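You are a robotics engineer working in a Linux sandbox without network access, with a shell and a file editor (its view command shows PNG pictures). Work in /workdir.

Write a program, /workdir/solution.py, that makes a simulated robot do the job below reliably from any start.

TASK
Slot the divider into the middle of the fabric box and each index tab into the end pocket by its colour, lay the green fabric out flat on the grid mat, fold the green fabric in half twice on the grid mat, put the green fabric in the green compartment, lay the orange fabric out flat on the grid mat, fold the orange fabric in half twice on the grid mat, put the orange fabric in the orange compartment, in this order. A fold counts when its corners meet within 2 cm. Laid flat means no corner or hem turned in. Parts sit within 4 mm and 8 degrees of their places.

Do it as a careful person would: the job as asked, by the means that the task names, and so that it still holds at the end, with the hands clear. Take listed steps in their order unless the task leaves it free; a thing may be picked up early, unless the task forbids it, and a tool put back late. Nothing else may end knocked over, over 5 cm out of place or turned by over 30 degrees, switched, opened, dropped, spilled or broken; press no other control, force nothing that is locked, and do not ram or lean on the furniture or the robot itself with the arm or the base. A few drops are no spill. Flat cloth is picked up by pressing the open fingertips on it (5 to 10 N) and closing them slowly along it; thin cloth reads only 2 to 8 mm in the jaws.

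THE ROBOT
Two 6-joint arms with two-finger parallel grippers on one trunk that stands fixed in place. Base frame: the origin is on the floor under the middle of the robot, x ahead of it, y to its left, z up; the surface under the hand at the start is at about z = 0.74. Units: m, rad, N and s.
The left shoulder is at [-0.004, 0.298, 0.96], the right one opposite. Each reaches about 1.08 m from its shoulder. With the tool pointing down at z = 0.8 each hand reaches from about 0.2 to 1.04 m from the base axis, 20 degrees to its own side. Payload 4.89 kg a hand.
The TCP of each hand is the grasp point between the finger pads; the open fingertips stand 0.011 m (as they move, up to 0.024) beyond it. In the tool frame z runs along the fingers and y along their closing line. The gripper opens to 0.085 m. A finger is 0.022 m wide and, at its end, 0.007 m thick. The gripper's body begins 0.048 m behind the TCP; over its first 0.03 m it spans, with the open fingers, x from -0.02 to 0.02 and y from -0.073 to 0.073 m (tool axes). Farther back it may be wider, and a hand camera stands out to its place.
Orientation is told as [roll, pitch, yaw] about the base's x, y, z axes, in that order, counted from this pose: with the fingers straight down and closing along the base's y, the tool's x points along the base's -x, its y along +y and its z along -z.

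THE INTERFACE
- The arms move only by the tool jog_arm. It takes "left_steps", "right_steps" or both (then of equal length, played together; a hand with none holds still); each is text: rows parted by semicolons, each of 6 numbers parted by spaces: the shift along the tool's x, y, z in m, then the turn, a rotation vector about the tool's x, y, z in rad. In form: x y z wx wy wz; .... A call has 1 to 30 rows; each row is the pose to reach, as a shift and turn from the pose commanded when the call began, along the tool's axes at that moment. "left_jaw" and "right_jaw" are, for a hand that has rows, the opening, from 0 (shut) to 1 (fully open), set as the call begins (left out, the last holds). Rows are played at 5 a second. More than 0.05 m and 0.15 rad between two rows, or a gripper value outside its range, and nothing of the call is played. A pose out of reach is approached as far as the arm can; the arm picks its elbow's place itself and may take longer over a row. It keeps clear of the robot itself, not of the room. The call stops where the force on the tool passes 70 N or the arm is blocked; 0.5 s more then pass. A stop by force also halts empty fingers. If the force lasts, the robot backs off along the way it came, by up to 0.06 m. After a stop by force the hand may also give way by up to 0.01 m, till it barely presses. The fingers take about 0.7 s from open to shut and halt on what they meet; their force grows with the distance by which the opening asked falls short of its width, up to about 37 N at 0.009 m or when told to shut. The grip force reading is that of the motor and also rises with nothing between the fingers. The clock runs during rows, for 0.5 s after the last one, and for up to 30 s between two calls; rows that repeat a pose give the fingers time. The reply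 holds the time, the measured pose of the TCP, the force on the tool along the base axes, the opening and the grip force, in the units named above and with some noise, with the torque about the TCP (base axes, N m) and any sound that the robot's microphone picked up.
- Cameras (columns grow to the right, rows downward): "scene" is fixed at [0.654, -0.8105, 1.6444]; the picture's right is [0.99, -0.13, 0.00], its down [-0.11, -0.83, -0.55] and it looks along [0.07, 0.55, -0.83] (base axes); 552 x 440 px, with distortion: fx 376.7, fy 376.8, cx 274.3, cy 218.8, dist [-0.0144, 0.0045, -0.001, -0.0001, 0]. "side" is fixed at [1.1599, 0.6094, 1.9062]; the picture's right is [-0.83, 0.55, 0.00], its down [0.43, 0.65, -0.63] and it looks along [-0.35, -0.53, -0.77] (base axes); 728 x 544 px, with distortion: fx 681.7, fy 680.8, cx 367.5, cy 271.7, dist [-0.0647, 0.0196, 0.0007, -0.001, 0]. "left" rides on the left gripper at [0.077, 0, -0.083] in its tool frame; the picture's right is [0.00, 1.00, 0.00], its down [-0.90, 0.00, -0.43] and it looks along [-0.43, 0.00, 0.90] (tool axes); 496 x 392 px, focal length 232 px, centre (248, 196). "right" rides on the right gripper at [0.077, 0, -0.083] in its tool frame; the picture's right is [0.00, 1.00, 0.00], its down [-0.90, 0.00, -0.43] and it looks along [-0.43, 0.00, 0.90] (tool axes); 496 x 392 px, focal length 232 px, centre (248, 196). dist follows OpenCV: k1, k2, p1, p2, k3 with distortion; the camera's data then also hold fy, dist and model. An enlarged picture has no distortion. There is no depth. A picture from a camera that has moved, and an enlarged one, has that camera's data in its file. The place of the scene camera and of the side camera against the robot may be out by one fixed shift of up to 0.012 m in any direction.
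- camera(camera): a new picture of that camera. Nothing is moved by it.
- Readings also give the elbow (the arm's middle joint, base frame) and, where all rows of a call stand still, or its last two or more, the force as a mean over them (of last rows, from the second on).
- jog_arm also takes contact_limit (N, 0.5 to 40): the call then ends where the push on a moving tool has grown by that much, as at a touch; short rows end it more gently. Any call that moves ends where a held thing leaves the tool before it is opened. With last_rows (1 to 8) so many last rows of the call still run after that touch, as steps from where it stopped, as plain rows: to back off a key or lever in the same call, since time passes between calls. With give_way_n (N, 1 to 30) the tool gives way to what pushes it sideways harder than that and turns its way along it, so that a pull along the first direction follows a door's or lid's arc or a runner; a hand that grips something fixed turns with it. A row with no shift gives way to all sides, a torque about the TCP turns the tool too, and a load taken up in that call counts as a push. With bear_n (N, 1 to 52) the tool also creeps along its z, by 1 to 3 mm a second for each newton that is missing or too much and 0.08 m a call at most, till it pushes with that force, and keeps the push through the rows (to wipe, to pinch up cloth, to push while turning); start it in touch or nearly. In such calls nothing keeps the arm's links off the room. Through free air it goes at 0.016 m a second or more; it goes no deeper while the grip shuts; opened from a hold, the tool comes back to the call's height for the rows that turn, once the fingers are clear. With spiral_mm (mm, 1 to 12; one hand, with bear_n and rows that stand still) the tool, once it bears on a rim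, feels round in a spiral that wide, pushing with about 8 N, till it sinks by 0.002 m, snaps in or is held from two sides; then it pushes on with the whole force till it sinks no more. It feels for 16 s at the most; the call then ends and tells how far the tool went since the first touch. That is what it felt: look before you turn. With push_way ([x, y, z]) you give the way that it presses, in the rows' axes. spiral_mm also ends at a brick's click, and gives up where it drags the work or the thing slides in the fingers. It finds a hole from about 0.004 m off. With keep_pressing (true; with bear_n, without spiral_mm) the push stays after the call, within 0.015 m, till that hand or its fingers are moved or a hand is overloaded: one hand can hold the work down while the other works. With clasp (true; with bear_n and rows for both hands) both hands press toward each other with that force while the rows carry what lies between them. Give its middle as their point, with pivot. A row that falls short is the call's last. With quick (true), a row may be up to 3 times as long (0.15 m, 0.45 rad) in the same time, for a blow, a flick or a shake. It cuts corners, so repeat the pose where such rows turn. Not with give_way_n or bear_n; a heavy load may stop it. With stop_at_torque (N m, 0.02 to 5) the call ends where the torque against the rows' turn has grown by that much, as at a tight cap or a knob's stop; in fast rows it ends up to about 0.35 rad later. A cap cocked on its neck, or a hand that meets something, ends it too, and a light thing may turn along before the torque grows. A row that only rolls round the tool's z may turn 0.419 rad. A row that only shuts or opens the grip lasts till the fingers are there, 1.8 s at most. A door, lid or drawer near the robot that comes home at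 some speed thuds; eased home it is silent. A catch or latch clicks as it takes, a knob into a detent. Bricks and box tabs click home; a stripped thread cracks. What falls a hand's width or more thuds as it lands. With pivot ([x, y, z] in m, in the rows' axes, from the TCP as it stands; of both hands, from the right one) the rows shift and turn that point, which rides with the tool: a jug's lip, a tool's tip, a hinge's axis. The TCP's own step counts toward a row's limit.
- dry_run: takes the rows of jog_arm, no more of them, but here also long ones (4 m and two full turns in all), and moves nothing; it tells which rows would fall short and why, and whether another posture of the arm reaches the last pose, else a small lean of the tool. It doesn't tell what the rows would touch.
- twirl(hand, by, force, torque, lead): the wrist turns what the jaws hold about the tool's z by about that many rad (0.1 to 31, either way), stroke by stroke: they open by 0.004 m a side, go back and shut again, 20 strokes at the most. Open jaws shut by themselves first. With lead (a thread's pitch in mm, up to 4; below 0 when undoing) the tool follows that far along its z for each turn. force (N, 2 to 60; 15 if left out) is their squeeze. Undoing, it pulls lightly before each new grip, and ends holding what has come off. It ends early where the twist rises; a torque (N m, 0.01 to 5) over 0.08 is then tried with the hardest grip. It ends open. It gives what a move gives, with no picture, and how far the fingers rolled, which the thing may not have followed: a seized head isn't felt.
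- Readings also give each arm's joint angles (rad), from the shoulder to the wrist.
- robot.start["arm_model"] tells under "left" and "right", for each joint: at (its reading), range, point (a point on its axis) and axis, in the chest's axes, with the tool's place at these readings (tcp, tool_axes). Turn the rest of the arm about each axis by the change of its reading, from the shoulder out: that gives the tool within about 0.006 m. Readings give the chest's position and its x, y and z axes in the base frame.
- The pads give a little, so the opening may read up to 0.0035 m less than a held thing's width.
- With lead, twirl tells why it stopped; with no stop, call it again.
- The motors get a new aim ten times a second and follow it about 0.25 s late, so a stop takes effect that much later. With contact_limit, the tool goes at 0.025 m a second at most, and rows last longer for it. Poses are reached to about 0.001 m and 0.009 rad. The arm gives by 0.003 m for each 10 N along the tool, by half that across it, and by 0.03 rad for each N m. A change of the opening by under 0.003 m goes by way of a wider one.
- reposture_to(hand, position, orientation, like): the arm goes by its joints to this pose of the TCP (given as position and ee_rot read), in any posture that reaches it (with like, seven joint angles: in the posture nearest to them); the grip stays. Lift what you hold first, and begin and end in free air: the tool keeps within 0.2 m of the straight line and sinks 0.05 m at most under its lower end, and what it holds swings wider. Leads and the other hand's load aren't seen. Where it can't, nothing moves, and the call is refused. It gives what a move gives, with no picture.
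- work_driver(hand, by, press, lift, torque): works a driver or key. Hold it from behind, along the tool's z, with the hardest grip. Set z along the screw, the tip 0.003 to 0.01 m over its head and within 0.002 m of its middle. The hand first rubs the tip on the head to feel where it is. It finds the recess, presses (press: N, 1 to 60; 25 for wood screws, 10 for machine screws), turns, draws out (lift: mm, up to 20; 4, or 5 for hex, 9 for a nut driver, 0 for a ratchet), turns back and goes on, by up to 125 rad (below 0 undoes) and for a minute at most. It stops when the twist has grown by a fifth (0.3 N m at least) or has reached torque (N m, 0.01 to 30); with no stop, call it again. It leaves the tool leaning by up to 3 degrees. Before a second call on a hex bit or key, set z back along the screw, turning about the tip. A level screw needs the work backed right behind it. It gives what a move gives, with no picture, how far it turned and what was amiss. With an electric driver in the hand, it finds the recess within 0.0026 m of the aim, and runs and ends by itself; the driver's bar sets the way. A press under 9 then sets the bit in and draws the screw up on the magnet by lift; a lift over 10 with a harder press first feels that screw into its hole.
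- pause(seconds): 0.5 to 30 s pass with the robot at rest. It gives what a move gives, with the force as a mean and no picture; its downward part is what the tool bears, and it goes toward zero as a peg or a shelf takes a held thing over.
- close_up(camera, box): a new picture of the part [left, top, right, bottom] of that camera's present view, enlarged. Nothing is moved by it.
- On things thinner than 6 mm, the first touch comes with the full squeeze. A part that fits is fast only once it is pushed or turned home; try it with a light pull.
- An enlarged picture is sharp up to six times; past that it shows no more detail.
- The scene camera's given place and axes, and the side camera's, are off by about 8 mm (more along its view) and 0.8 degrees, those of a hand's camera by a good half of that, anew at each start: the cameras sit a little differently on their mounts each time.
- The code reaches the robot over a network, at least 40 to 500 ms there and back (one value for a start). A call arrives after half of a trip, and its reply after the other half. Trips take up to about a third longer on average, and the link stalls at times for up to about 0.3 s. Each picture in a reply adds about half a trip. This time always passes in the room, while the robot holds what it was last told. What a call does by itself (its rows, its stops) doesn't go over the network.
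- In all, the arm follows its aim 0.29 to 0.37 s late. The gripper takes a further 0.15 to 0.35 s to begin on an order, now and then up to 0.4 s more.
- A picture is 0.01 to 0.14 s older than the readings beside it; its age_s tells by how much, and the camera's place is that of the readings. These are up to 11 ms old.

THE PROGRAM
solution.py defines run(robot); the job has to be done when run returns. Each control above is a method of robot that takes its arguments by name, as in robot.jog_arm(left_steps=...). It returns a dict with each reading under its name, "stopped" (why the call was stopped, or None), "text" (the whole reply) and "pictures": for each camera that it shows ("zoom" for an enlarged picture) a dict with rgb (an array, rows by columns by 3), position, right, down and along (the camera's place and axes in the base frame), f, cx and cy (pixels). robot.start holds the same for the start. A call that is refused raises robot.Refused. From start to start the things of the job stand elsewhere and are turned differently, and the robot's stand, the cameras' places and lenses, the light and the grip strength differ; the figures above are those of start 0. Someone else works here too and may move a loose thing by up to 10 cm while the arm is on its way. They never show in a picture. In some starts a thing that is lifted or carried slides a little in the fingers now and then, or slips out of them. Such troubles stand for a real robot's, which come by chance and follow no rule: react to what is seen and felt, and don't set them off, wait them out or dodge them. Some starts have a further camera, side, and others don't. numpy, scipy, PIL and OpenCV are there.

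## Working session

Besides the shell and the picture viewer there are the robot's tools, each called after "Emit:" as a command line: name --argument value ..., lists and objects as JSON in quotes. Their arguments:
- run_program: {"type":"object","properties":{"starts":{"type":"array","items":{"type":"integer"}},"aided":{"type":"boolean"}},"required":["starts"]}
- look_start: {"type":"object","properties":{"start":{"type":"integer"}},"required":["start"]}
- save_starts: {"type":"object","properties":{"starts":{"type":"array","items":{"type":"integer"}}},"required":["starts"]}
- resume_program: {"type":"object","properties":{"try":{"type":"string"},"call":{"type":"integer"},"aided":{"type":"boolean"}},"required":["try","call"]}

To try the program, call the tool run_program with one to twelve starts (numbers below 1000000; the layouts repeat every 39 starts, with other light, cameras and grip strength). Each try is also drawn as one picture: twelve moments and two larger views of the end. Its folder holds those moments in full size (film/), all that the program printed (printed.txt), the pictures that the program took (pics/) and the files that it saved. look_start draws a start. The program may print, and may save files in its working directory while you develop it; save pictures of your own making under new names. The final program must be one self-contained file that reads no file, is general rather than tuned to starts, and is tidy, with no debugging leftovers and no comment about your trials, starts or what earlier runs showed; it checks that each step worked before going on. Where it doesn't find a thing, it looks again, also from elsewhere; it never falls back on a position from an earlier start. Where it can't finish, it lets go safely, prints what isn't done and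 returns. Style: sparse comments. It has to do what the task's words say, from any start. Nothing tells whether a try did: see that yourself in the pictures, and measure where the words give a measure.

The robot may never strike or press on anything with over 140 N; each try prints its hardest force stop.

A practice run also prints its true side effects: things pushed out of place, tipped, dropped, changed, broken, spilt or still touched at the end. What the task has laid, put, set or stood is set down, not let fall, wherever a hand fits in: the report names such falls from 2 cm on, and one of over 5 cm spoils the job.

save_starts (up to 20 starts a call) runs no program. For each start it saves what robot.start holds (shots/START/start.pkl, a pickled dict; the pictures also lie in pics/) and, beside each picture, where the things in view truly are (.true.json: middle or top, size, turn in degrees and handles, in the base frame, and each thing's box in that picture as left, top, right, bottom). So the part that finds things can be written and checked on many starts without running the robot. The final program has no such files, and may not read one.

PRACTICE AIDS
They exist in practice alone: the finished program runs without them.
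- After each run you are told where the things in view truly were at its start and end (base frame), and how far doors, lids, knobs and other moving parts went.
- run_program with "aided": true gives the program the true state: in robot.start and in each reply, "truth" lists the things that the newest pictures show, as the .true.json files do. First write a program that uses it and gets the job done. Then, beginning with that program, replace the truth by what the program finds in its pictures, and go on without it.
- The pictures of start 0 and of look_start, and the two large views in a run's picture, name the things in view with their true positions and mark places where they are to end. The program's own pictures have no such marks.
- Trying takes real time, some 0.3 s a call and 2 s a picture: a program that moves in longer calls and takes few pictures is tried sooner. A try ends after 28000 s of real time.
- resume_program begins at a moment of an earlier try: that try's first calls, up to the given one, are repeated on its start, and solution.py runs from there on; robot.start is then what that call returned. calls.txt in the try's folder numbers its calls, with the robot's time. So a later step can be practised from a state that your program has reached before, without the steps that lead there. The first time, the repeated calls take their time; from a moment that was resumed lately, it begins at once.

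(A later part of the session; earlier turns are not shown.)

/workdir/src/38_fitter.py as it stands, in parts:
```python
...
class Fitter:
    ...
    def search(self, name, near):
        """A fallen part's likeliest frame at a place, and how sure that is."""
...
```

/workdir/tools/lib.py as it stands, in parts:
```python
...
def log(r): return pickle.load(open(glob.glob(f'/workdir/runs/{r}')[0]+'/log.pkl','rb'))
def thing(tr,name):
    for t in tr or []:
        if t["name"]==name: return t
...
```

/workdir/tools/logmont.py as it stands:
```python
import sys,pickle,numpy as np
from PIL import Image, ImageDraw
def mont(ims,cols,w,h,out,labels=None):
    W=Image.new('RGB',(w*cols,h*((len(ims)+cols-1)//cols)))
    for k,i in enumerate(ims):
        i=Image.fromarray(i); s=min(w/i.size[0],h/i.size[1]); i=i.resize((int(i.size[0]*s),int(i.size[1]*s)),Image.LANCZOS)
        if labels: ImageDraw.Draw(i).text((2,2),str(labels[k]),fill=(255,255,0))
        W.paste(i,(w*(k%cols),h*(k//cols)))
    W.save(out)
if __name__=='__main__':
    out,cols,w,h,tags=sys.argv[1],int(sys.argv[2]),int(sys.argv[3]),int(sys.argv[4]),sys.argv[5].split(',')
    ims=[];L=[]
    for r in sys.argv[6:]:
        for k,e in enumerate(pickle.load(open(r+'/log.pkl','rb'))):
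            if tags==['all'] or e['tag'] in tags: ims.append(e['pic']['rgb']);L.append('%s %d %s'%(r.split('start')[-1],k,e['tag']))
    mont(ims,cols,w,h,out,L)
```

```bash
cd /workdir && for r in 024 025 026; do echo "== $r"; grep -H -E "FOLD2|VARIANT|variant" runs/${r}_start*/notes.txt | sed 's/runs...._start//; s/.notes.txt//; s/array//g' | sed -E 's/\[[0-9]+ ([0-9]+) #[0-9]+\]/\1/' | cut -c1-110; done; sed -n '/^def truly/,$p' runs/026_start103/solution.py | head -5; tail -75 runs/026_start103/solution.py | cut -c1-220
```

```text
== 024
101:685 FOLD2 green [167. 123. 113. 114. 119.] [13. 14. 10. 30.] True
102:434 FOLD2 green [170. 121. 129. 117. 116.] [ 3.  6.  3. 22.] True
102:749 FOLD2 orange [163. 109. 125. 122. 105.] [ 4. 13. 15. 31.] True
102:1005 FOLD2 green [165. 114. 120. 121. 109.] [ 1.  4.  6. 31.] True
103:458 FOLD2 green [212.  76. 119. 151. 173.] [ 4. 73. 40. 30.] False
103:745 FOLD2 green [172. 122. 122. 115. 121.] [ 0.  3.  6. 18.] True
104:388 FOLD2 green [170. 128. 123. 115. 113.] [ 1.  2.  7. 30.] True
104:828 FOLD2 orange [214.  61. 114. 167. 192.] [17. 56. 21. 30.] False
105:651 FOLD2 green [177. 123. 129. 118. 122.] [-2. 10.  9. 17.] True
106:445 FOLD2 green [179. 121. 125. 131. 119.] [ 0. 14.  7. 24.] True
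106:1006 FOLD2 orange [229.  76. 134. 174. 179.] [16. 84. 26. 31.] False
107:810 FOLD2 green [213. 183. 111. 129.  93.] [-4. 64. 40. 30.] False
107:971 FOLD2 green [175. 128. 139. 105. 121.] [ 1. 14. 15. 30.] True
108:406 FOLD2 green [219.  85. 120. 156. 172.] [-7. 60. 20. 31.] False
108:729 FOLD2 green [178. 125. 115. 134.  94.] [ 8. 37. 37. 31.] False
109:817 FOLD2 green [172. 125. 129. 115. 116.] [ 2.  5.  5. 19.] True
110:367 FOLD2 green [172. 122. 122. 118. 120.] [-1.  3.  5. 18.] True
110:808 FOLD2 orange [168. 124. 119. 115. 112.] [ 4.  7.  9. 30.] True
111:320 FOLD2 green [168. 116. 117. 124. 112.] [ 4. 22. 22. 30.] False
111:942 FOLD2 green [171. 122. 121. 122. 119.] [ 2.  5.  3. 20.] True
== 025
112:398 FOLD2 green [171. 110. 104. 143. 118.] [-3. 48. 62. 26.] False
112:797 FOLD2 green [212. 112. 116. 179. 127.] [-5. 68. 16. 31.] False
112:1022 FOLD2 green [169. 119. 109. 116. 117.] [ 1.  7.  9. 22.] True
113:552 FOLD2 green [186. 120. 155. 107. 117.] [-4. 23. 15. 23.] False
113:853 FOLD2 green [175. 116. 122. 130. 119.] [-2. 24. 22. 30.] False
114:525 FOLD2 green [167. 105. 113. 125. 120.] [-1.  7. 10. 30.] True
114:1030 FOLD2 green [178. 122. 120. 145. 112.] [-0. 23. 15. 31.] False
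115:397 FOLD2 green [187. 109. 127. 143. 130.] [-10.  26.  15.  30.] False
115:897 FOLD2 green [251.  60. 113. 208. 206.] [ 1. 91.  9. 23.] False
116:676 FOLD2 green [167. 121. 107. 128. 115.] [-1. 26. 23. 30.] False
116:1085 FOLD2 green [170. 118. 119. 122. 124.] [ 4.  4.  3. 18.] True
117:389 FOLD2 green [171. 123. 121. 119. 120.] [-2.  4.  3. 14.] True
117:662 FOLD2 orange [228.  99. 119. 189. 161.] [ 3. 83. 12. 30.] False
117:973 FOLD2 orange [195. 113. 117. 160. 128.] [ 1. 58. 11. 25.] False
118:409 FOLD2 green [214. 159. 124. 150. 127.] [ 6. 61. 21. 30.] False
118:645 FOLD2 green [174. 138. 100. 118. 116.] [ 7. 23. 24. 30.] False
118:974 FOLD2 green [172. 116. 115. 124. 118.] [-2. 14. 10. 23.] True
119:668 FOLD2 green [173. 123. 116. 118. 122.] [ 1. 10. 10. 20.] True
122:507 FOLD2 green [175. 115. 116. 129. 120.] [-2. 13. 13. 30.] True
122:860 FOLD2 green [193. 143. 121. 115. 120.] [-4. 40. 27. 25.] False
123:449 FOLD2 green [179. 105. 120. 141. 121.] [-1. 21. 14. 21.] False
== 026
100:406 FOLD2 green [203. 127. 115. 131. 143.] [11. 49. 34. 30.] False
100:737 FOLD2 green [176. 124. 115. 118. 132.] [ 6. 13. 14. 31.] True
101:300 FOLD2 green [225. 122. 168. 120. 149.] [-0. 85. 20. 26.] False
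101:721 FOLD2 green [191. 100. 101. 150. 150.] [ 9. 38. 15. 31.] False
102:371 FOLD2 green [171. 115. 123. 119. 117.] [ 1.  4.  5. 25.] True
102:776 FOLD2 orange [166. 121. 118. 106. 121.] [ 6.  6.  9. 30.] True
103:484 FOLD2 green [174. 123. 127. 113. 118.] [ 2. 16. 14. 22.] False
104:248 FOLD2 green [170. 123. 118. 122. 118.] [ 2.  4.  5. 31.] True
104:580 FOLD2 orange [169. 125. 118. 113. 118.] [ 7.  4.  6. 31.] True
105:326 FOLD2 green [176. 118. 119. 126. 127.] [-2. 16.  8. 21.] False
105:895 FOLD2 green [204.  97. 102. 152. 160.] [ 8. 56. 27. 31.] False
106:349 FOLD2 green [170. 130. 126. 120. 105.] [ 4.  8.  8. 27.] True
106:673 FOLD2 orange [202. 122. 158. 123. 136.] [ 0. 43. 15. 30.] False
107:300 FOLD2 green [201. 123. 156. 134. 125.] [-4. 51. 14. 30.] False
107:669 FOLD2 green [167. 129. 115. 108. 119.] [ 6.  5.  5. 30.] True
108:414 FOLD2 green [173. 127. 126. 115. 121.] [-0.  5.  7. 30.] True
108:858 FOLD2 orange [169. 111. 120. 121. 121.] [ 5.  9.  7. 31.] True
109:489 FOLD2 green [168. 122. 116. 114. 121.] [ 2.  8. 12. 26.] True
110:252 FOLD2 green [172. 121. 128. 119. 120.] [ 4.  6.  4. 30.] True
110:788 FOLD2 orange [166. 120. 111. 118. 115.] [ 7.  1.  5. 28.] True
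111:473 FOLD2 green [178. 124. 133. 122. 104.] [ 3. 22. 18. 27.] False
111:871 FOLD2 green [175. 131. 131. 112. 117.] [ 1. 12.  6. 22.] True
ORDER=list(RNG.permutation(12))*20
STRIPS=[0]
def watch(self,tag,info):
    self.eyes.look('left',self.mat.place(rectangle(0.1,0.15,0.05)[0]+[-0.02,0,0.02]),0.02,tag=tag); LOG[-1]['info']=info
def squeeze(self,grips,force,opening,slow,info):
    body=self.body
    self.press(grips,opening)
    if force!=7: body.stay(grips,4,bear_n=force)
    watch(self,'before',info)
    if slow:
        for o in np.arange(opening-0.009,0.005,-0.009): body.stay(grips,2,o,bear_n=force)
    body.stay(grips,5,0.0,bear_n=force)
    watch(self,'after',info); LOG[-1]['width']=body.width('right')
    note('TRIAL',info['kind'],force,opening,slow,'%.1f'%(1000*body.width('right')),body.force('right').round(1))
def ends(self,cloth):
    corners=cloth.quad()[0]; sides=(corners+np.roll(corners,1,0))/2
    return (f(sides,key=lambda p:p@self.mat.R[:,1]) for f in (max,min))
def trials(self,cloth):
    A,B=ends(self,cloth); way=unit(B-A); side=np.cross(UP,way)
    for end,sg,lane in ((A,1,.03),(B,-1,.03),(A,1,-.03),(B,-1,-.03)):
        force,opening,slow=COMBOS[ORDER.pop(0)]
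        point=end+sg*way*.055+lane*side
        grips=self.choose({'right':(point,way)},lambda _:[])
        if not grips: continue
        squeeze(self,grips,force,opening,slow,dict(kind='end',force=force,opening=opening,slow=slow,point=point,out=-sg*way,colour=self.colour))
        for o in np.linspace(0,opening+.002,3)[1:]: self.body.stay(grips,3,o,bear_n=force)
        self.withdraw()
def turn_over(self,cloth):
    body=self.body; A,B=ends(self,cloth); way=unit(B-A); d=.022; r=norm(B-A)/2-d; M=at_height((A+B)/2,self.mat.p[2])
    mark([(A+way*(d-.017),way)])
    grips=self.choose({'right':(A+way*(d-.017),way)},lambda _:[{'right':(M+r*way,way)}])
    self.press(grips,PLEAT)
    info=dict(kind='turn'); watch(self,'turn0',info)
    for o in (.022,.011,0.):
        step=body.jaws['right']-o; p,R=body.pose('right')
        body.play({'right':[(p+s*way*step/2,R) for s in (.1,.45,.8,1.)]},{'right':o},bear_n=7)
    note('TURN %.1f'%(1000*body.width('right'))); watch(self,'turn1',info)
    st=lambda a,k=1:{'right':(M-way*r*np.cos(a)+UP*r*.85*np.sin(a),way)}
    self.carry([st(a) for a in np.radians([20,45,70,90])],.08); watch(self,'turn2',info)
    self.carry([st(a) for a in np.radians([110,135])]+[{'right':(M+way*(r+.004)+.03*UP,way)}],.08); watch(self,'turn3',info)
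    self.carry([{'right':(M+way*(r-.002)+.007*UP,way)}],.06); watch(self,'turn4',info)
    self.let_go()
_pinch=Fabric.pinch
def pinch(self,grips):
    if not getattr(self,'special',None) or not grips: return _pinch(self,grips)
    (force,opening,slow),self.special=self.special,None
    info=dict(kind='middle',force=force,opening=opening,slow=slow,point=grips['right'].point,out=grips['right'].inward,colour=self.colour)
    squeeze(self,grips,force,opening,slow,info)
    self.body.sweep({'right':[raised(self.body.pose('right'),.04+force*.0003)]},.1); watch(self,'lifted',info); self.eyes.look('right',tag='own')
    self.check_hold()
Fabric.pinch=pinch
_fold=Fabric.fold
def fold(self,cloth,folds):
    if folds==0: return _fold(self,cloth,folds)
    STRIPS[0]+=1
    if (STRIPS[0]+START)%3==0: return turn_over(self,cloth)
    trials(self,cloth); cloth=self.survey(cloth.middle); mark(1,'folds')
    self.special=[(14,.034,0),(25,.034,0),(14,.034,1),(25,.034,1)][RNG.integers(4)]
    return _fold(self,cloth,folds)
Fabric.fold=fold
def chain(robot):
    CAP[0]=720
    cell=Cell(robot); cell.find_mat(); f=Fitter(cell)
    views=cell.overview(); cell.find_box(views); f.locate('brown',views)
    for colour in ('green','orange'): Fabric(cell,colour).put_away()
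    note('ALL DONE')
    for colour in ('green','orange')*3:
        if cell.body.now['time']>CAP[0]-120: break
        fab=Fabric(cell,colour); fab.tried(fab.fetch_back,fab.look_in().middle); cell.find_heap=lambda c:cell.mat.p
        fab.put_away()
def run(robot):
    try: chain(robot)
    except TimeUp: note('TIME UP')
    except Exception: note(traceback.format_exc())
    savelog()
```

```bash
cd /workdir && python3 - <<'E'
import re,glob,numpy as np,collections
for r in ('028','026','025','024'):
  rows=[]
  for f in sorted(glob.glob(f'runs/{r}_start*/notes.txt')):
    last=None;f1=None
    for l in open(f):
        if 'FOLD1' in l: f1=re.findall(r'\[([^]]*)\]',l)[-1]
        if ' closed ' in l or 'TRIAL middle' in l or 'TURN' in l: last=l.split('] ',1)[1].strip()[:40]
        if 'FOLD2' in l:
            m=np.array(re.findall(r'\[([^]]*)\]',l)[-1].split(),float); rows.append((max(m[1],m[2]),f.split('start')[1][:3],l.split()[4][0],m,last,f1))
  print('==',r)
  for x in sorted(rows,key=lambda x:x[0]):
    if r in('028','026'): print(*x[1:])
    else: print(int(x[0]),x[4][7:],end=' | ')
T=collections.defaultdict(list)
for f in glob.glob('runs/026_start*/notes.txt'):
    for l in open(f):
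        m=re.search(r'TRIAL end (\S+) (\S+) (\S+) (\S+)',l)
        if m: T[(float(m[1]),float(m[2]),m[3])].append(float(m[4]))
print()
for k in sorted(T): print(k,sorted(T[k]))
E
ls view tools
```

```text
== 028
135 g [ 3.  4.  4. 30.] closed 2.5  6.  1.  3. 14.
133 g [ 1.  4.  6. 30.] closed 3.4  5.  3. 10. 13.
127 g [-1.  5.  7. 20.] closed 4.3 11.  0.  7. 12.
127 o [ 1.  7.  7. 24.] closed 5.2  6.  6.  5. 12.
131 g [ 1.  4.  7. 29.] closed 5.1  3.  3.  7. 15.
128 g [ 4.  8.  5. 31.] closed 1.9  6.  2.  3. 15.
133 o [-2.  8.  7. 31.] closed 4.9  2.  1.  7. 12.
129 o [12.  9.  6. 30.] closed 2.8  3.  1.  5. 12.
135 o [ 3.  9.  9. 21.] closed 3.3  3.  3.  7. 13.
128 o [ 6. 10.  5. 29.] closed 4.5 17.  3.  6. 13.
129 g [-3.  9. 12. 31.] closed 2.0  3.  3.  5. 13.
130 g [ 9. 13.  8. 31.] closed 1.8  4.  4.  3. 13.
130 o [ 2. 14. 13. 22.] closed 4.0  5.  6.  3. 11.
124 g [ 7. 15.  6. 29.] closed 3.2  2.  2.  4. 10.
129 o [-0. 15.  8. 25.] closed 4.5  7. 13. 13. 18.
132 g [ 5. 17.  5. 30.] closed 4.7  9.  3.  8. 17.
131 o [ 8. 18.  9. 29.] closed 3.9  7. 13. 12. 14.
134 g [ 3. 19. 19. 30.] closed 2.3  3.  6.  4. 13.
124 o [ 1. 26. 23. 30.] closed 2.3  5.  4. 10. 19.
124 g [ 1. 29. 22. 30.] closed 1.6 2. 3. 2. 9.
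132 g [ 7. 36. 22. 30.] closed 3.5  6.  4.  8. 16.
132 g [ 3. 48. 21. 31.] closed 3.9  6.  6. 10. 16.
135 o [ 2. 56. 24. 31.] closed 4.4  4. 12.  9. 12.
135 o [ 9. 61. 16. 31.] closed 7.7  3.  5. 11. 11.
134 g [ 5. 64. 36. 30.] closed 3.2 -1.  3.  9. 19.
124 o [ 1. 71. 27. 31.] closed 1.4  7.  9.  6. 12.
131 o [12. 72. 24. 31.] closed 6.0  2.  1.  4. 14.
132 g [12. 74. 48. 31.] closed 2.5  9.  1.  5. 15.
134 g [25. 82. 26. 31.] closed 3.2  7.  3.  6. 17.
== 026
102 g [ 1.  4.  5. 25.] TRIAL middle 14 0.034 1 1.9 [ 0.  -1.6 1  5.  3.  4. 13.
104 g [ 2.  4.  5. 31.] TURN 2.6 10.  2. 10. 17.
107 g [ 6.  5.  5. 30.] TRIAL middle 14 0.034 0 3.7 [ 0.7  0.  1 10.  1.  3. 15.
110 o [ 7.  1.  5. 28.] TRIAL middle 14 0.034 1 2.1 [-1.9 -2.1 1  4.  2.  2. 14.
104 o [ 7.  4.  6. 31.] TRIAL middle 25 0.034 0 2.0 [ 1.9  0.5 2  7.  3.  7. 13.
110 g [ 4.  6.  4. 30.] TURN 2.0  7.  4.  4. 14.
108 g [-0.  5.  7. 30.] TRIAL middle 25 0.034 1 6.8 [ 0.1  0.2 2  6.  4.  4. 11.
106 g [ 4.  8.  8. 27.] TRIAL middle 14 0.034 0 6.9 [-1.2 -0.2 1  4.  1.  4. 13.
102 o [ 6.  6.  9. 30.] TRIAL middle 14 0.034 1 1.9 [ 0.8  0.1 1 14. 10. 10. 17.
108 o [ 5.  9.  7. 31.] TRIAL middle 25 0.034 0 4.2 [ 0.8  1.9 2  4.  1.  3. 13.
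109 g [ 2.  8. 12. 26.] TRIAL middle 14 0.034 1 2.0 [-0.7  0.  1  2.  3.  5. 10.
111 g [ 1. 12.  6. 22.] TRIAL middle 25 0.034 1 6.6 [-0.2 -0.5 2  8.  1.  5. 18.
100 g [ 6. 13. 14. 31.] TURN 1.7  6.  3.  8. 14.
103 g [ 2. 16. 14. 22.] TRIAL middle 25 0.034 1 7.3 [-0.6  0.1 2  5.  7. 10. 12.
105 g [-2. 16.  8. 21.] TRIAL middle 14 0.034 1 2.7 [-0.6  0.5 1  7. 10.  5. 14.
111 g [ 3. 22. 18. 27.] TRIAL middle 25 0.034 0 4.0 [-2.8 -1.7 2  6.  2.  4. 16.
101 g [ 9. 38. 15. 31.] TRIAL middle 25 0.034 1 7.8 [-0.1 -1.2 2  4.  5.  7. 15.
106 o [ 0. 43. 15. 30.] TURN 1.7  3.  4.  3. 10.
100 g [11. 49. 34. 30.] TRIAL middle 25 0.034 1 1.4 [-0.6  2.4 2  3.  3.  5. 14.
107 g [-4. 51. 14. 30.] TURN 3.7  3.  8. 13. 13.
105 g [ 8. 56. 27. 31.] TRIAL middle 14 0.034 1 2.0 [-0.5 -0.4 1  5.  3.  9. 19.
101 g [-0. 85. 20. 26.] TURN 1.7  3.  2.  8. 14.
== 025
4 2.5 2.3 | 4 2.8 1.7 | 9 2.4 1.5 | 10 2.2 1.4 | 10 1.4 2.7 | 13 2.4 1.6 | 14 2.3 1.0 | 21 2.8 1.8 | 23 3.8 1.5 | 23 2.8 2.0 | 24 4.1 4.8 | 24 1.5 2.0 | 26 2.0 1.8 | 26 5.0 4.4 | 40 1.6 1.3 | 58 2.2 1.6 | 61 1.8 1.6 | 62 2.3 1.3 | 68 1.5 1.2 | 83 1.3 1.8 | 91 1.5 2.1 | == 024
5 1.8 | 5 2.5 | 5 2.6 | 6 2.4 | 6 1.5 | 6 4.1 | 7 2.0 | 9 1.8 | 10 2.4 | 14 2.1 | 14 2.2 | 15 1.8 | 15 1.9 | 22 2.8 | 37 1.7 | 56 1.8 | 60 1.7 | 64 1.7 | 73 1.5 | 84 2.0 | 
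(7.0, 0.034, '0') [1.8, 1.8, 2.0, 2.3, 2.4, 3.3, 7.8]
(7.0, 0.034, '1') [1.4, 1.6, 1.7, 2.1, 2.6, 8.3]
(7.0, 0.05, '0') [2.1, 2.6, 3.2, 3.4, 7.7]
(7.0, 0.05, '1') [2.1, 2.3, 2.4, 8.0, 8.5, 8.8]
(14.0, 0.034, '0') [2.0, 2.3, 2.6, 2.9, 5.4, 6.5]
(14.0, 0.034, '1') [1.5, 2.0, 2.0, 5.0, 7.3]
(14.0, 0.05, '0') [2.3, 3.0, 4.3, 6.5, 6.8, 7.1]
(14.0, 0.05, '1') [3.0, 7.6, 8.7, 9.2]
(25.0, 0.034, '0') [1.4, 3.0, 3.0, 3.2, 3.9, 6.7]
(25.0, 0.034, '1') [2.0, 7.0, 7.2, 7.9, 8.4]
(25.0, 0.05, '0') [2.6, 2.8, 3.2, 4.3]
(25.0, 0.05, '1') [2.2, 2.4, 4.0, 4.4]
tools:
brief.py
cal2.py
cal3.py
collect.py
colstat.py
crop.py
drops.py
ears.py
ears2.py
endmont.py
fake.py
fakerun.py
fits.py
flats.py
flats2.py
flats3.py
folds.py
geo.py
hems.py
kin.py
lib.py
logmont.py
mids.py
mont.py
pics.py
reach.py
reach2.py
reach3.py
reach4.py
regauge.py
seq.py
seq2.py
seq3.py
st1.py
st2.py
stow2.py
stow3.py
stowed.py
t1.py
t10.py
t2.py
t3.py
t4.py
t7.py
t8.py
t9.py
t_box.py
t_brown.py
t_cases.py
t_ev.py
t_fold2.py
t_g.py
t_inspect.py
t_plan.py
t_search.py
t_tone.py
t_two.py
t_v.py
t_why.py
tails.py
tones.py
trials.py

view:
a.png
b.png
c.png
m1.png
```

```bash
cd /workdir/tools && python3 - <<'E'
from lib import *
L=log('026_start103')
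print([(i,e['tag']) for i,e in enumerate(L)][30:])
ims=[];lab=[]
for i,e in enumerate(L):
    if e['tag'] in('after','lifted','own') or (e['tag']=='survey' and e.get('folds')): ims.append(e['pic']['rgb']); lab.append('%d %s'%(i,e['tag']))
mont(ims,3,620,480,'/workdir/view/a.png',lab)
print(thing(L[-1]['truth'],'green fabric'))
E
```

```text
[(30, 'slant'), (31, 'slant'), (32, 'survey'), (33, 'slant'), (34, 'slant'), (35, 'before'), (36, 'after'), (37, 'before'), (38, 'after'), (39, 'before'), (40, 'after'), (41, 'before'), (42, 'after'), (43, 'survey'), (44, 'slant'), (45, 'slant'), (46, 'before'), (47, 'after'), (48, 'lifted'), (49, 'own'), (50, 'survey'), (51, 'slant'), (52, 'slant'), (53, 'survey'), (54, 'slant'), (55, 'slant'), (56, 'survey'), (57, 'slant'), (58, 'slant'), (59, 'survey'), (60, 'slant'), (61, 'slant'), (62, 'survey'), (63, 'slant'), (64, 'slant'), (65, 'survey'), (66, 'slant'), (67, 'slant')]
{'name': 'green fabric', 'centre': [0.741, -0.203, 0.747], 'corners': [[0.684, -0.088, 0.745], [0.733, -0.329, 0.741], [0.805, -0.317, 0.741], [0.774, -0.081, 0.741]], 'top_z': 0.764}
```

View /workdir/view/a.png

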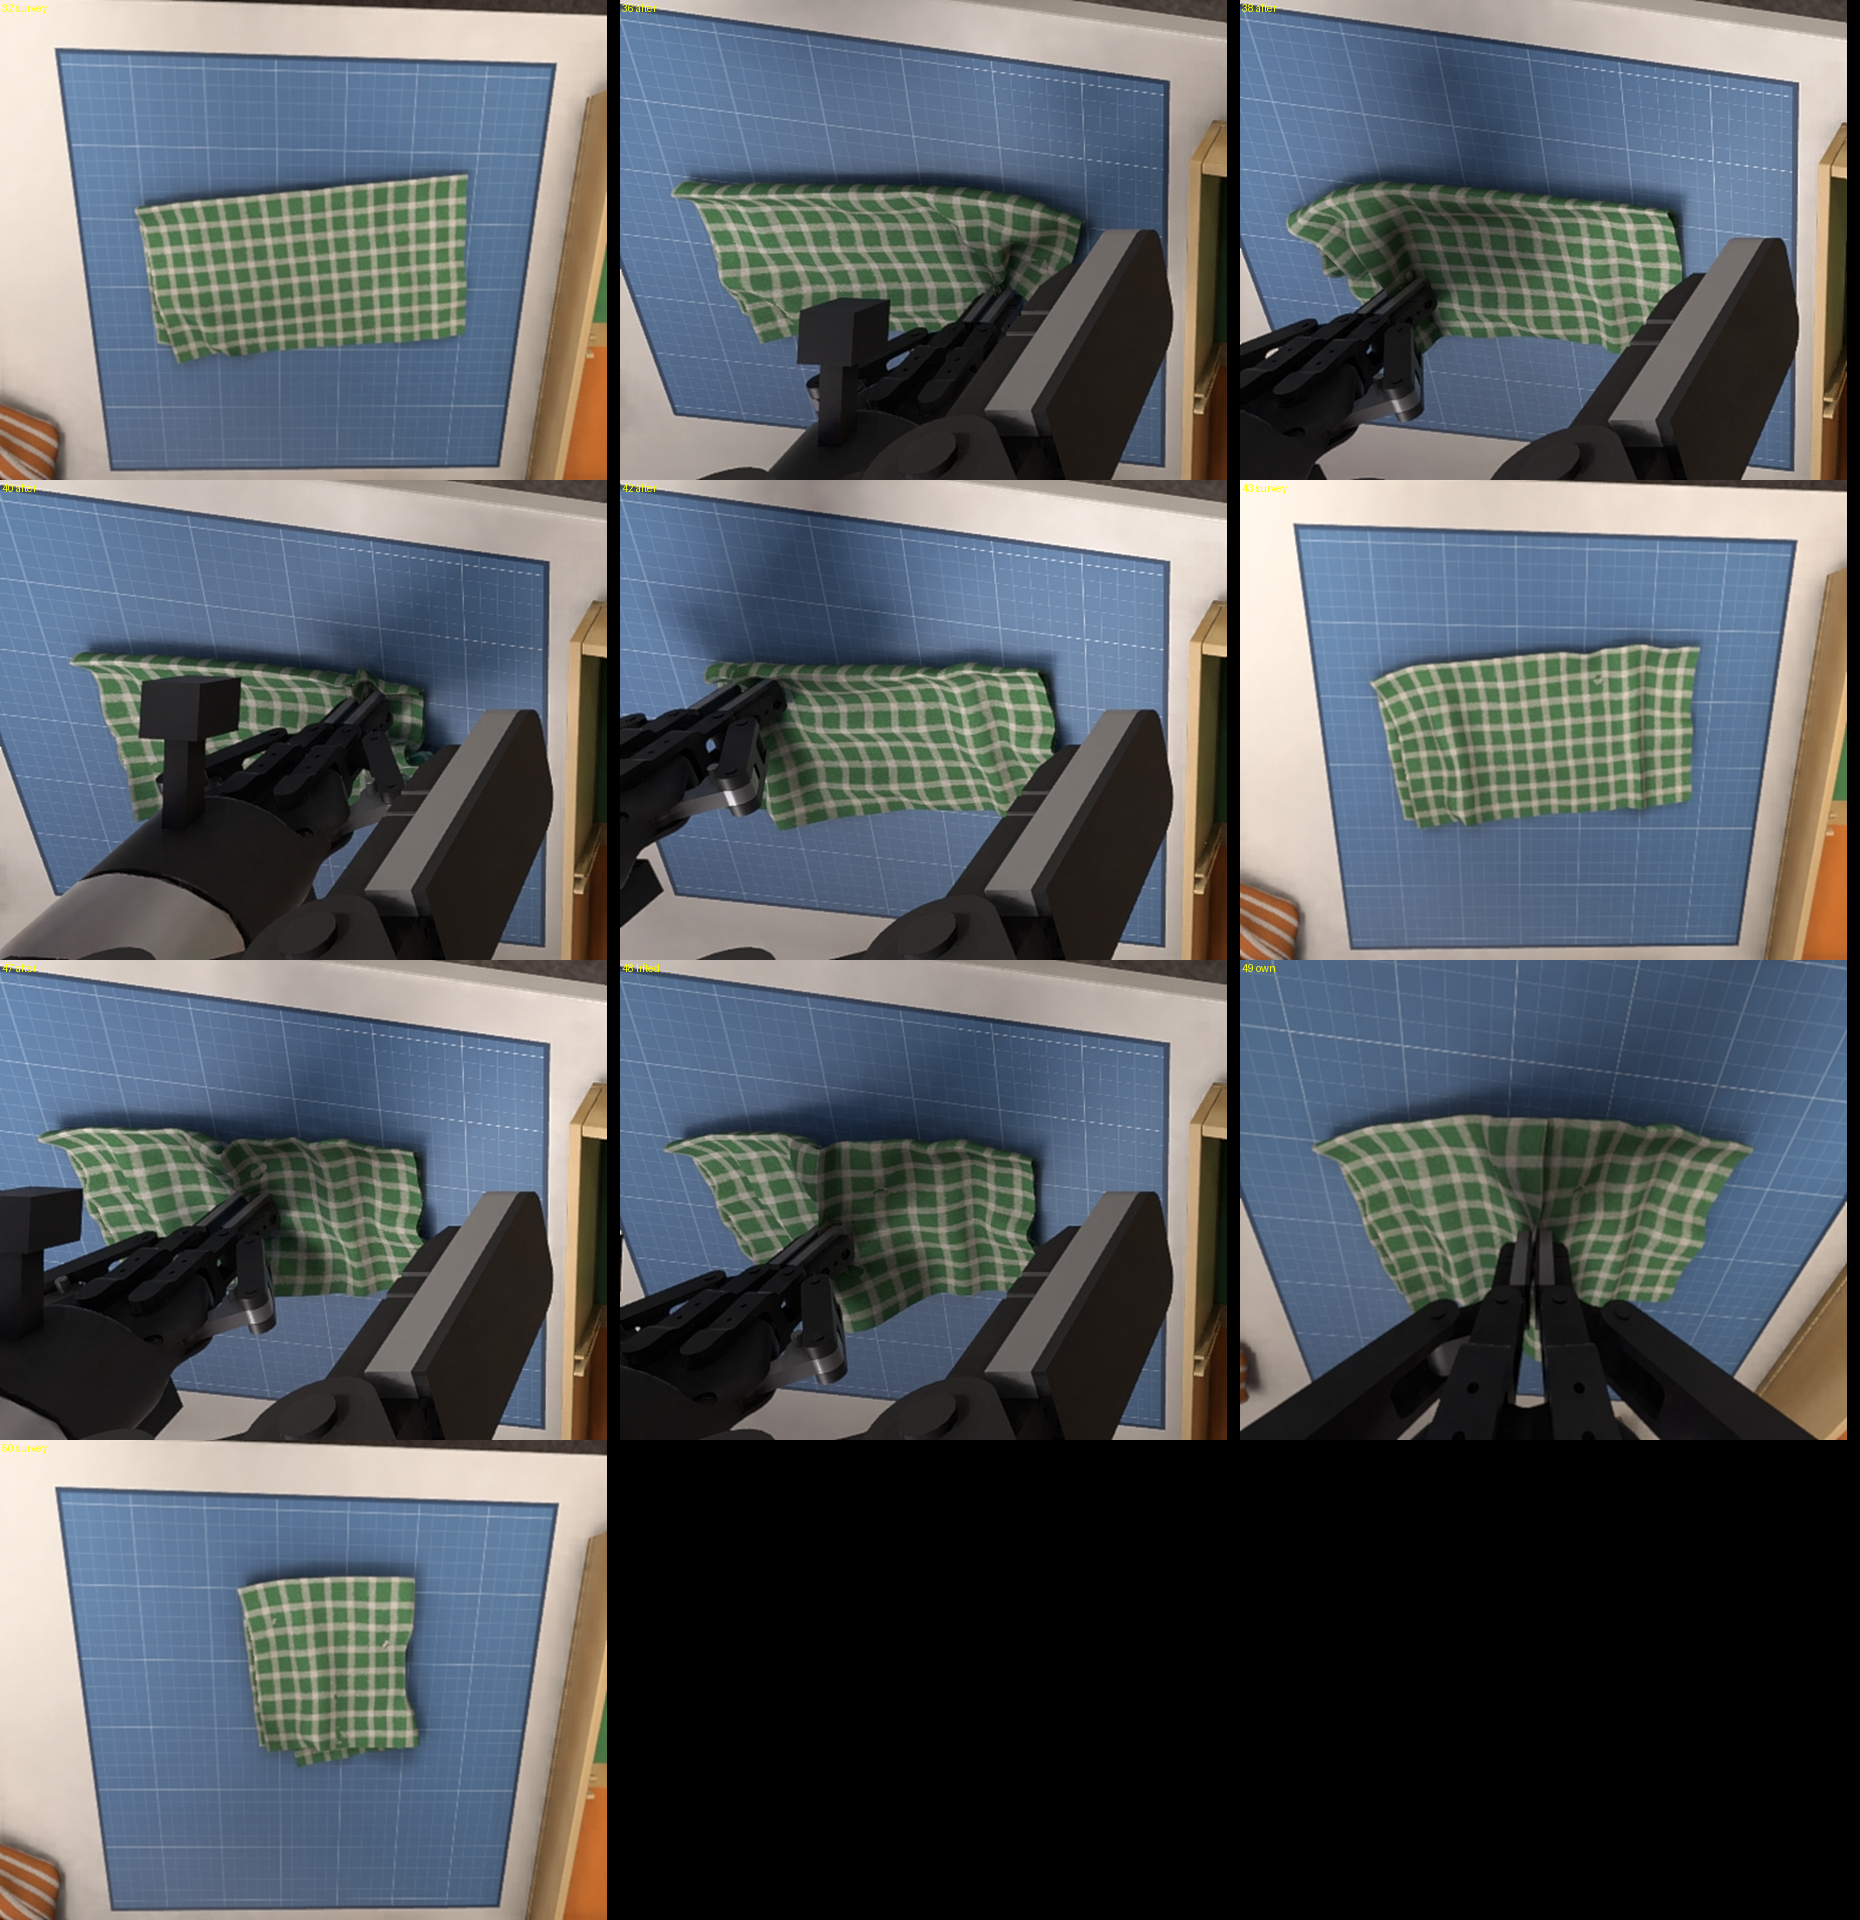

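View /workdir/runs/028_start128/film.png

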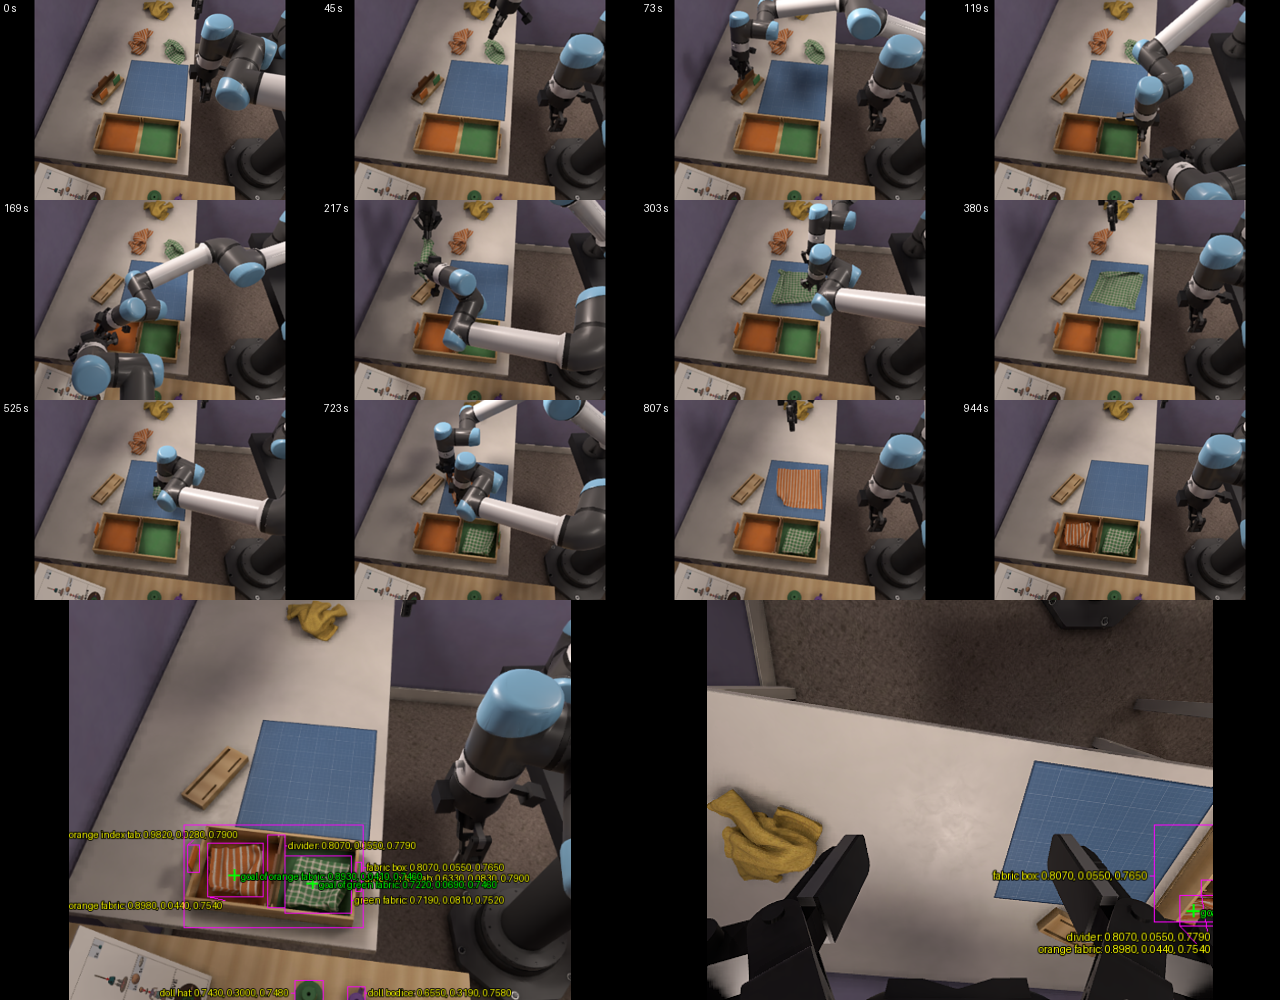

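```bash
cd /workdir && cut -c1-150 runs/028_start125/notes.txt | sed -n '14,40p'; echo; cut -c1-150 runs/028_start126/notes.txt | tail -22 | head -12; sed -n '60,80p' runs/028_start125/calls.txt | tr '\n' ';'
```

```text
[45 91 #13] gripped 0.0061 [ 1.1 -0.2  0.1] 30.0
[50 100 #14] register right [ 0.3 -2.6  0.4] 0.65
[51 100 #15] register left [ 3.1 -0.8 -2.8] 0.88
[51 100 #15] gauge [-1.8 -0.6  1.1] [-1.   0.1 -0.4] [-1.1 -1.6 65.5] 0.82
[55 111 #15] lower [-0.5  1.5  5.8] [-0.5  0.   0.3] stopped in row 19 (right hand): the force on the tool changed by as much as was asked; the comman
[56 113 #15] lower [ 0.2 -0.2  5.5] [-0.6  0.8  1. ] stopped in row 4 (right hand): the force on the tool changed by as much as was asked; the command
[59 117 #16] register right [-0.8  1.2  0.6] 0.78
[60 117 #17] register left [ 3.  -1.3 -3.1] 0.86
[60 117 #17] gauge [ 0.2 -0.2  0.2] [-1.   0.4 -0.2] [ 1.  -1.1  5.6] 0.92
[62 122 #18] last look green [-0.2 -0.1 -0.2] 1.00
[68 133 #18] gripped 0.0509 [ 0.1 -0.8  0.6] 0.0
[73 144 #19] register right [ 0.6  0.3 -0.3] 0.80
[74 144 #20] register left [ 1.1 -3.5 -2. ] 0.86
[74 144 #20] gauge [ 1.6  0.7 -0.4] [-2.  -0.3 -0. ] [-174.9   -0.2   67.5] 0.47
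[74 144 #20] gauge [0.9 0.2 0.3] [-2.4 -0.8 -0. ] [-175.4    0.5   68.2] 0.49
[74 144 #20] TROUBLE the green index tab is not where it was expected
[76 150 #20] OFF left 0.0133 0.128 None
[82 161 #22] box [0.8047 0.0583 0.7386] -9.0 0.81
[88 170 #25] search green [0.6323 0.0855] [0.47 0.44 0.63] [(0.0, 0.46), (0.0, 0.44), (0.13, 0.48), (0.0, -0.19)]
[94 187 #28] search green [0.6565 0.0203] [0.46 0.48 0.57] [(0.0, 0.46), (0.0, 0.48), (0.0, 0.57), (0.0, -0.26)]
[100 202 #31] search green [0.761  0.0071] [0.41 0.44 0.42] [(0.0, 0.41), (0.0, 0.44), (0.0, 0.42)]
[106 218 #34] search green [0.773  0.0991] [0.47 0.43 0.47] [(0.0, 0.47), (0.0, 0.43), (0.0, 0.47)]
[116 244 #39] search green [0.665  0.0191] [0.47 0.45 0.6 ] [(0.0, 0.47), (0.0, 0.45), (0.18, 0.48), (0.0, -0.25)]
[122 261 #42] search green [0.6643 0.0126] [0.41 0.47 0.44] [(0.0, 0.41), (0.0, 0.47), (0.0, 0.44), (0.0, -0.28)]
[123 271 #42] OFF right 0.0090 0.002 None
[125 275 #43] OFF right 0.0095 0.005 None
[130 282 #46] TROUBLE the green index tab was not found

[103 198 #31] located orange [250.  51.   2.] [ 0. -1. -0.] 2.19 ('err', array([-0.,  1., -2.]), 90)
[103 198 #31] TROUBLE the orange index tab cannot be gripped where it is
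[107 212 #33] box [0.805  0.0566 0.7378] -9.0 0.84
[113 220 #36] search orange [1.0596 0.0683] [1.94 1.39 1.93] [(0.98, 1.9), (0.39, 1.11), (0.98, 1.89), (0.05, -0.19)]
[113 220 #36] located orange [250.  52.   2.] [-0. -1. -0.] 2.24 ('err', array([-0.,  2., -2.]), 90)
[113 220 #36] TROUBLE the orange index tab cannot be gripped where it is
[117 237 #38] box [0.8049 0.0566 0.7382] -9.0 0.84
[123 244 #41] search orange [1.0596 0.0687] [1.91 1.2  1.91] [(0.95, 1.89), (0.44, 1.06), (0.95, 1.89), (0.0, -0.34)]
[123 244 #41] located orange [250.  51.   2.] [-0.  1. -0.] 2.21 ('err', array([-0.,  2., -2.]), 90)
[123 244 #41] TROUBLE the orange index tab cannot be gripped where it is
[123 244 #41] GAVE UP Traceback (most recent call last):
  File "solution.py", line 2412, in run
60 122.4 s jog_arm;61 122.7 s close_up;62 124.4 s jog_arm;63 126.8 s jog_arm;64 127.9 s jog_arm;65 129.1 s jog_arm;66 130.2 s jog_arm;67 132.8 s jog_arm;68 134.2 s jog_arm;69 135.5 s jog_arm;70 139.1 s jog_arm;71 143.5 s jog_arm;72 143.9 s close_up;73 144.6 s close_up;74 146.5 s jog_arm;75 150.1 s jog_arm;76 152.5 s jog_arm;77 154.2 s jog_arm;78 157.5 s jog_arm;79 157.8 s camera;80 160.9 s jog_arm;
```

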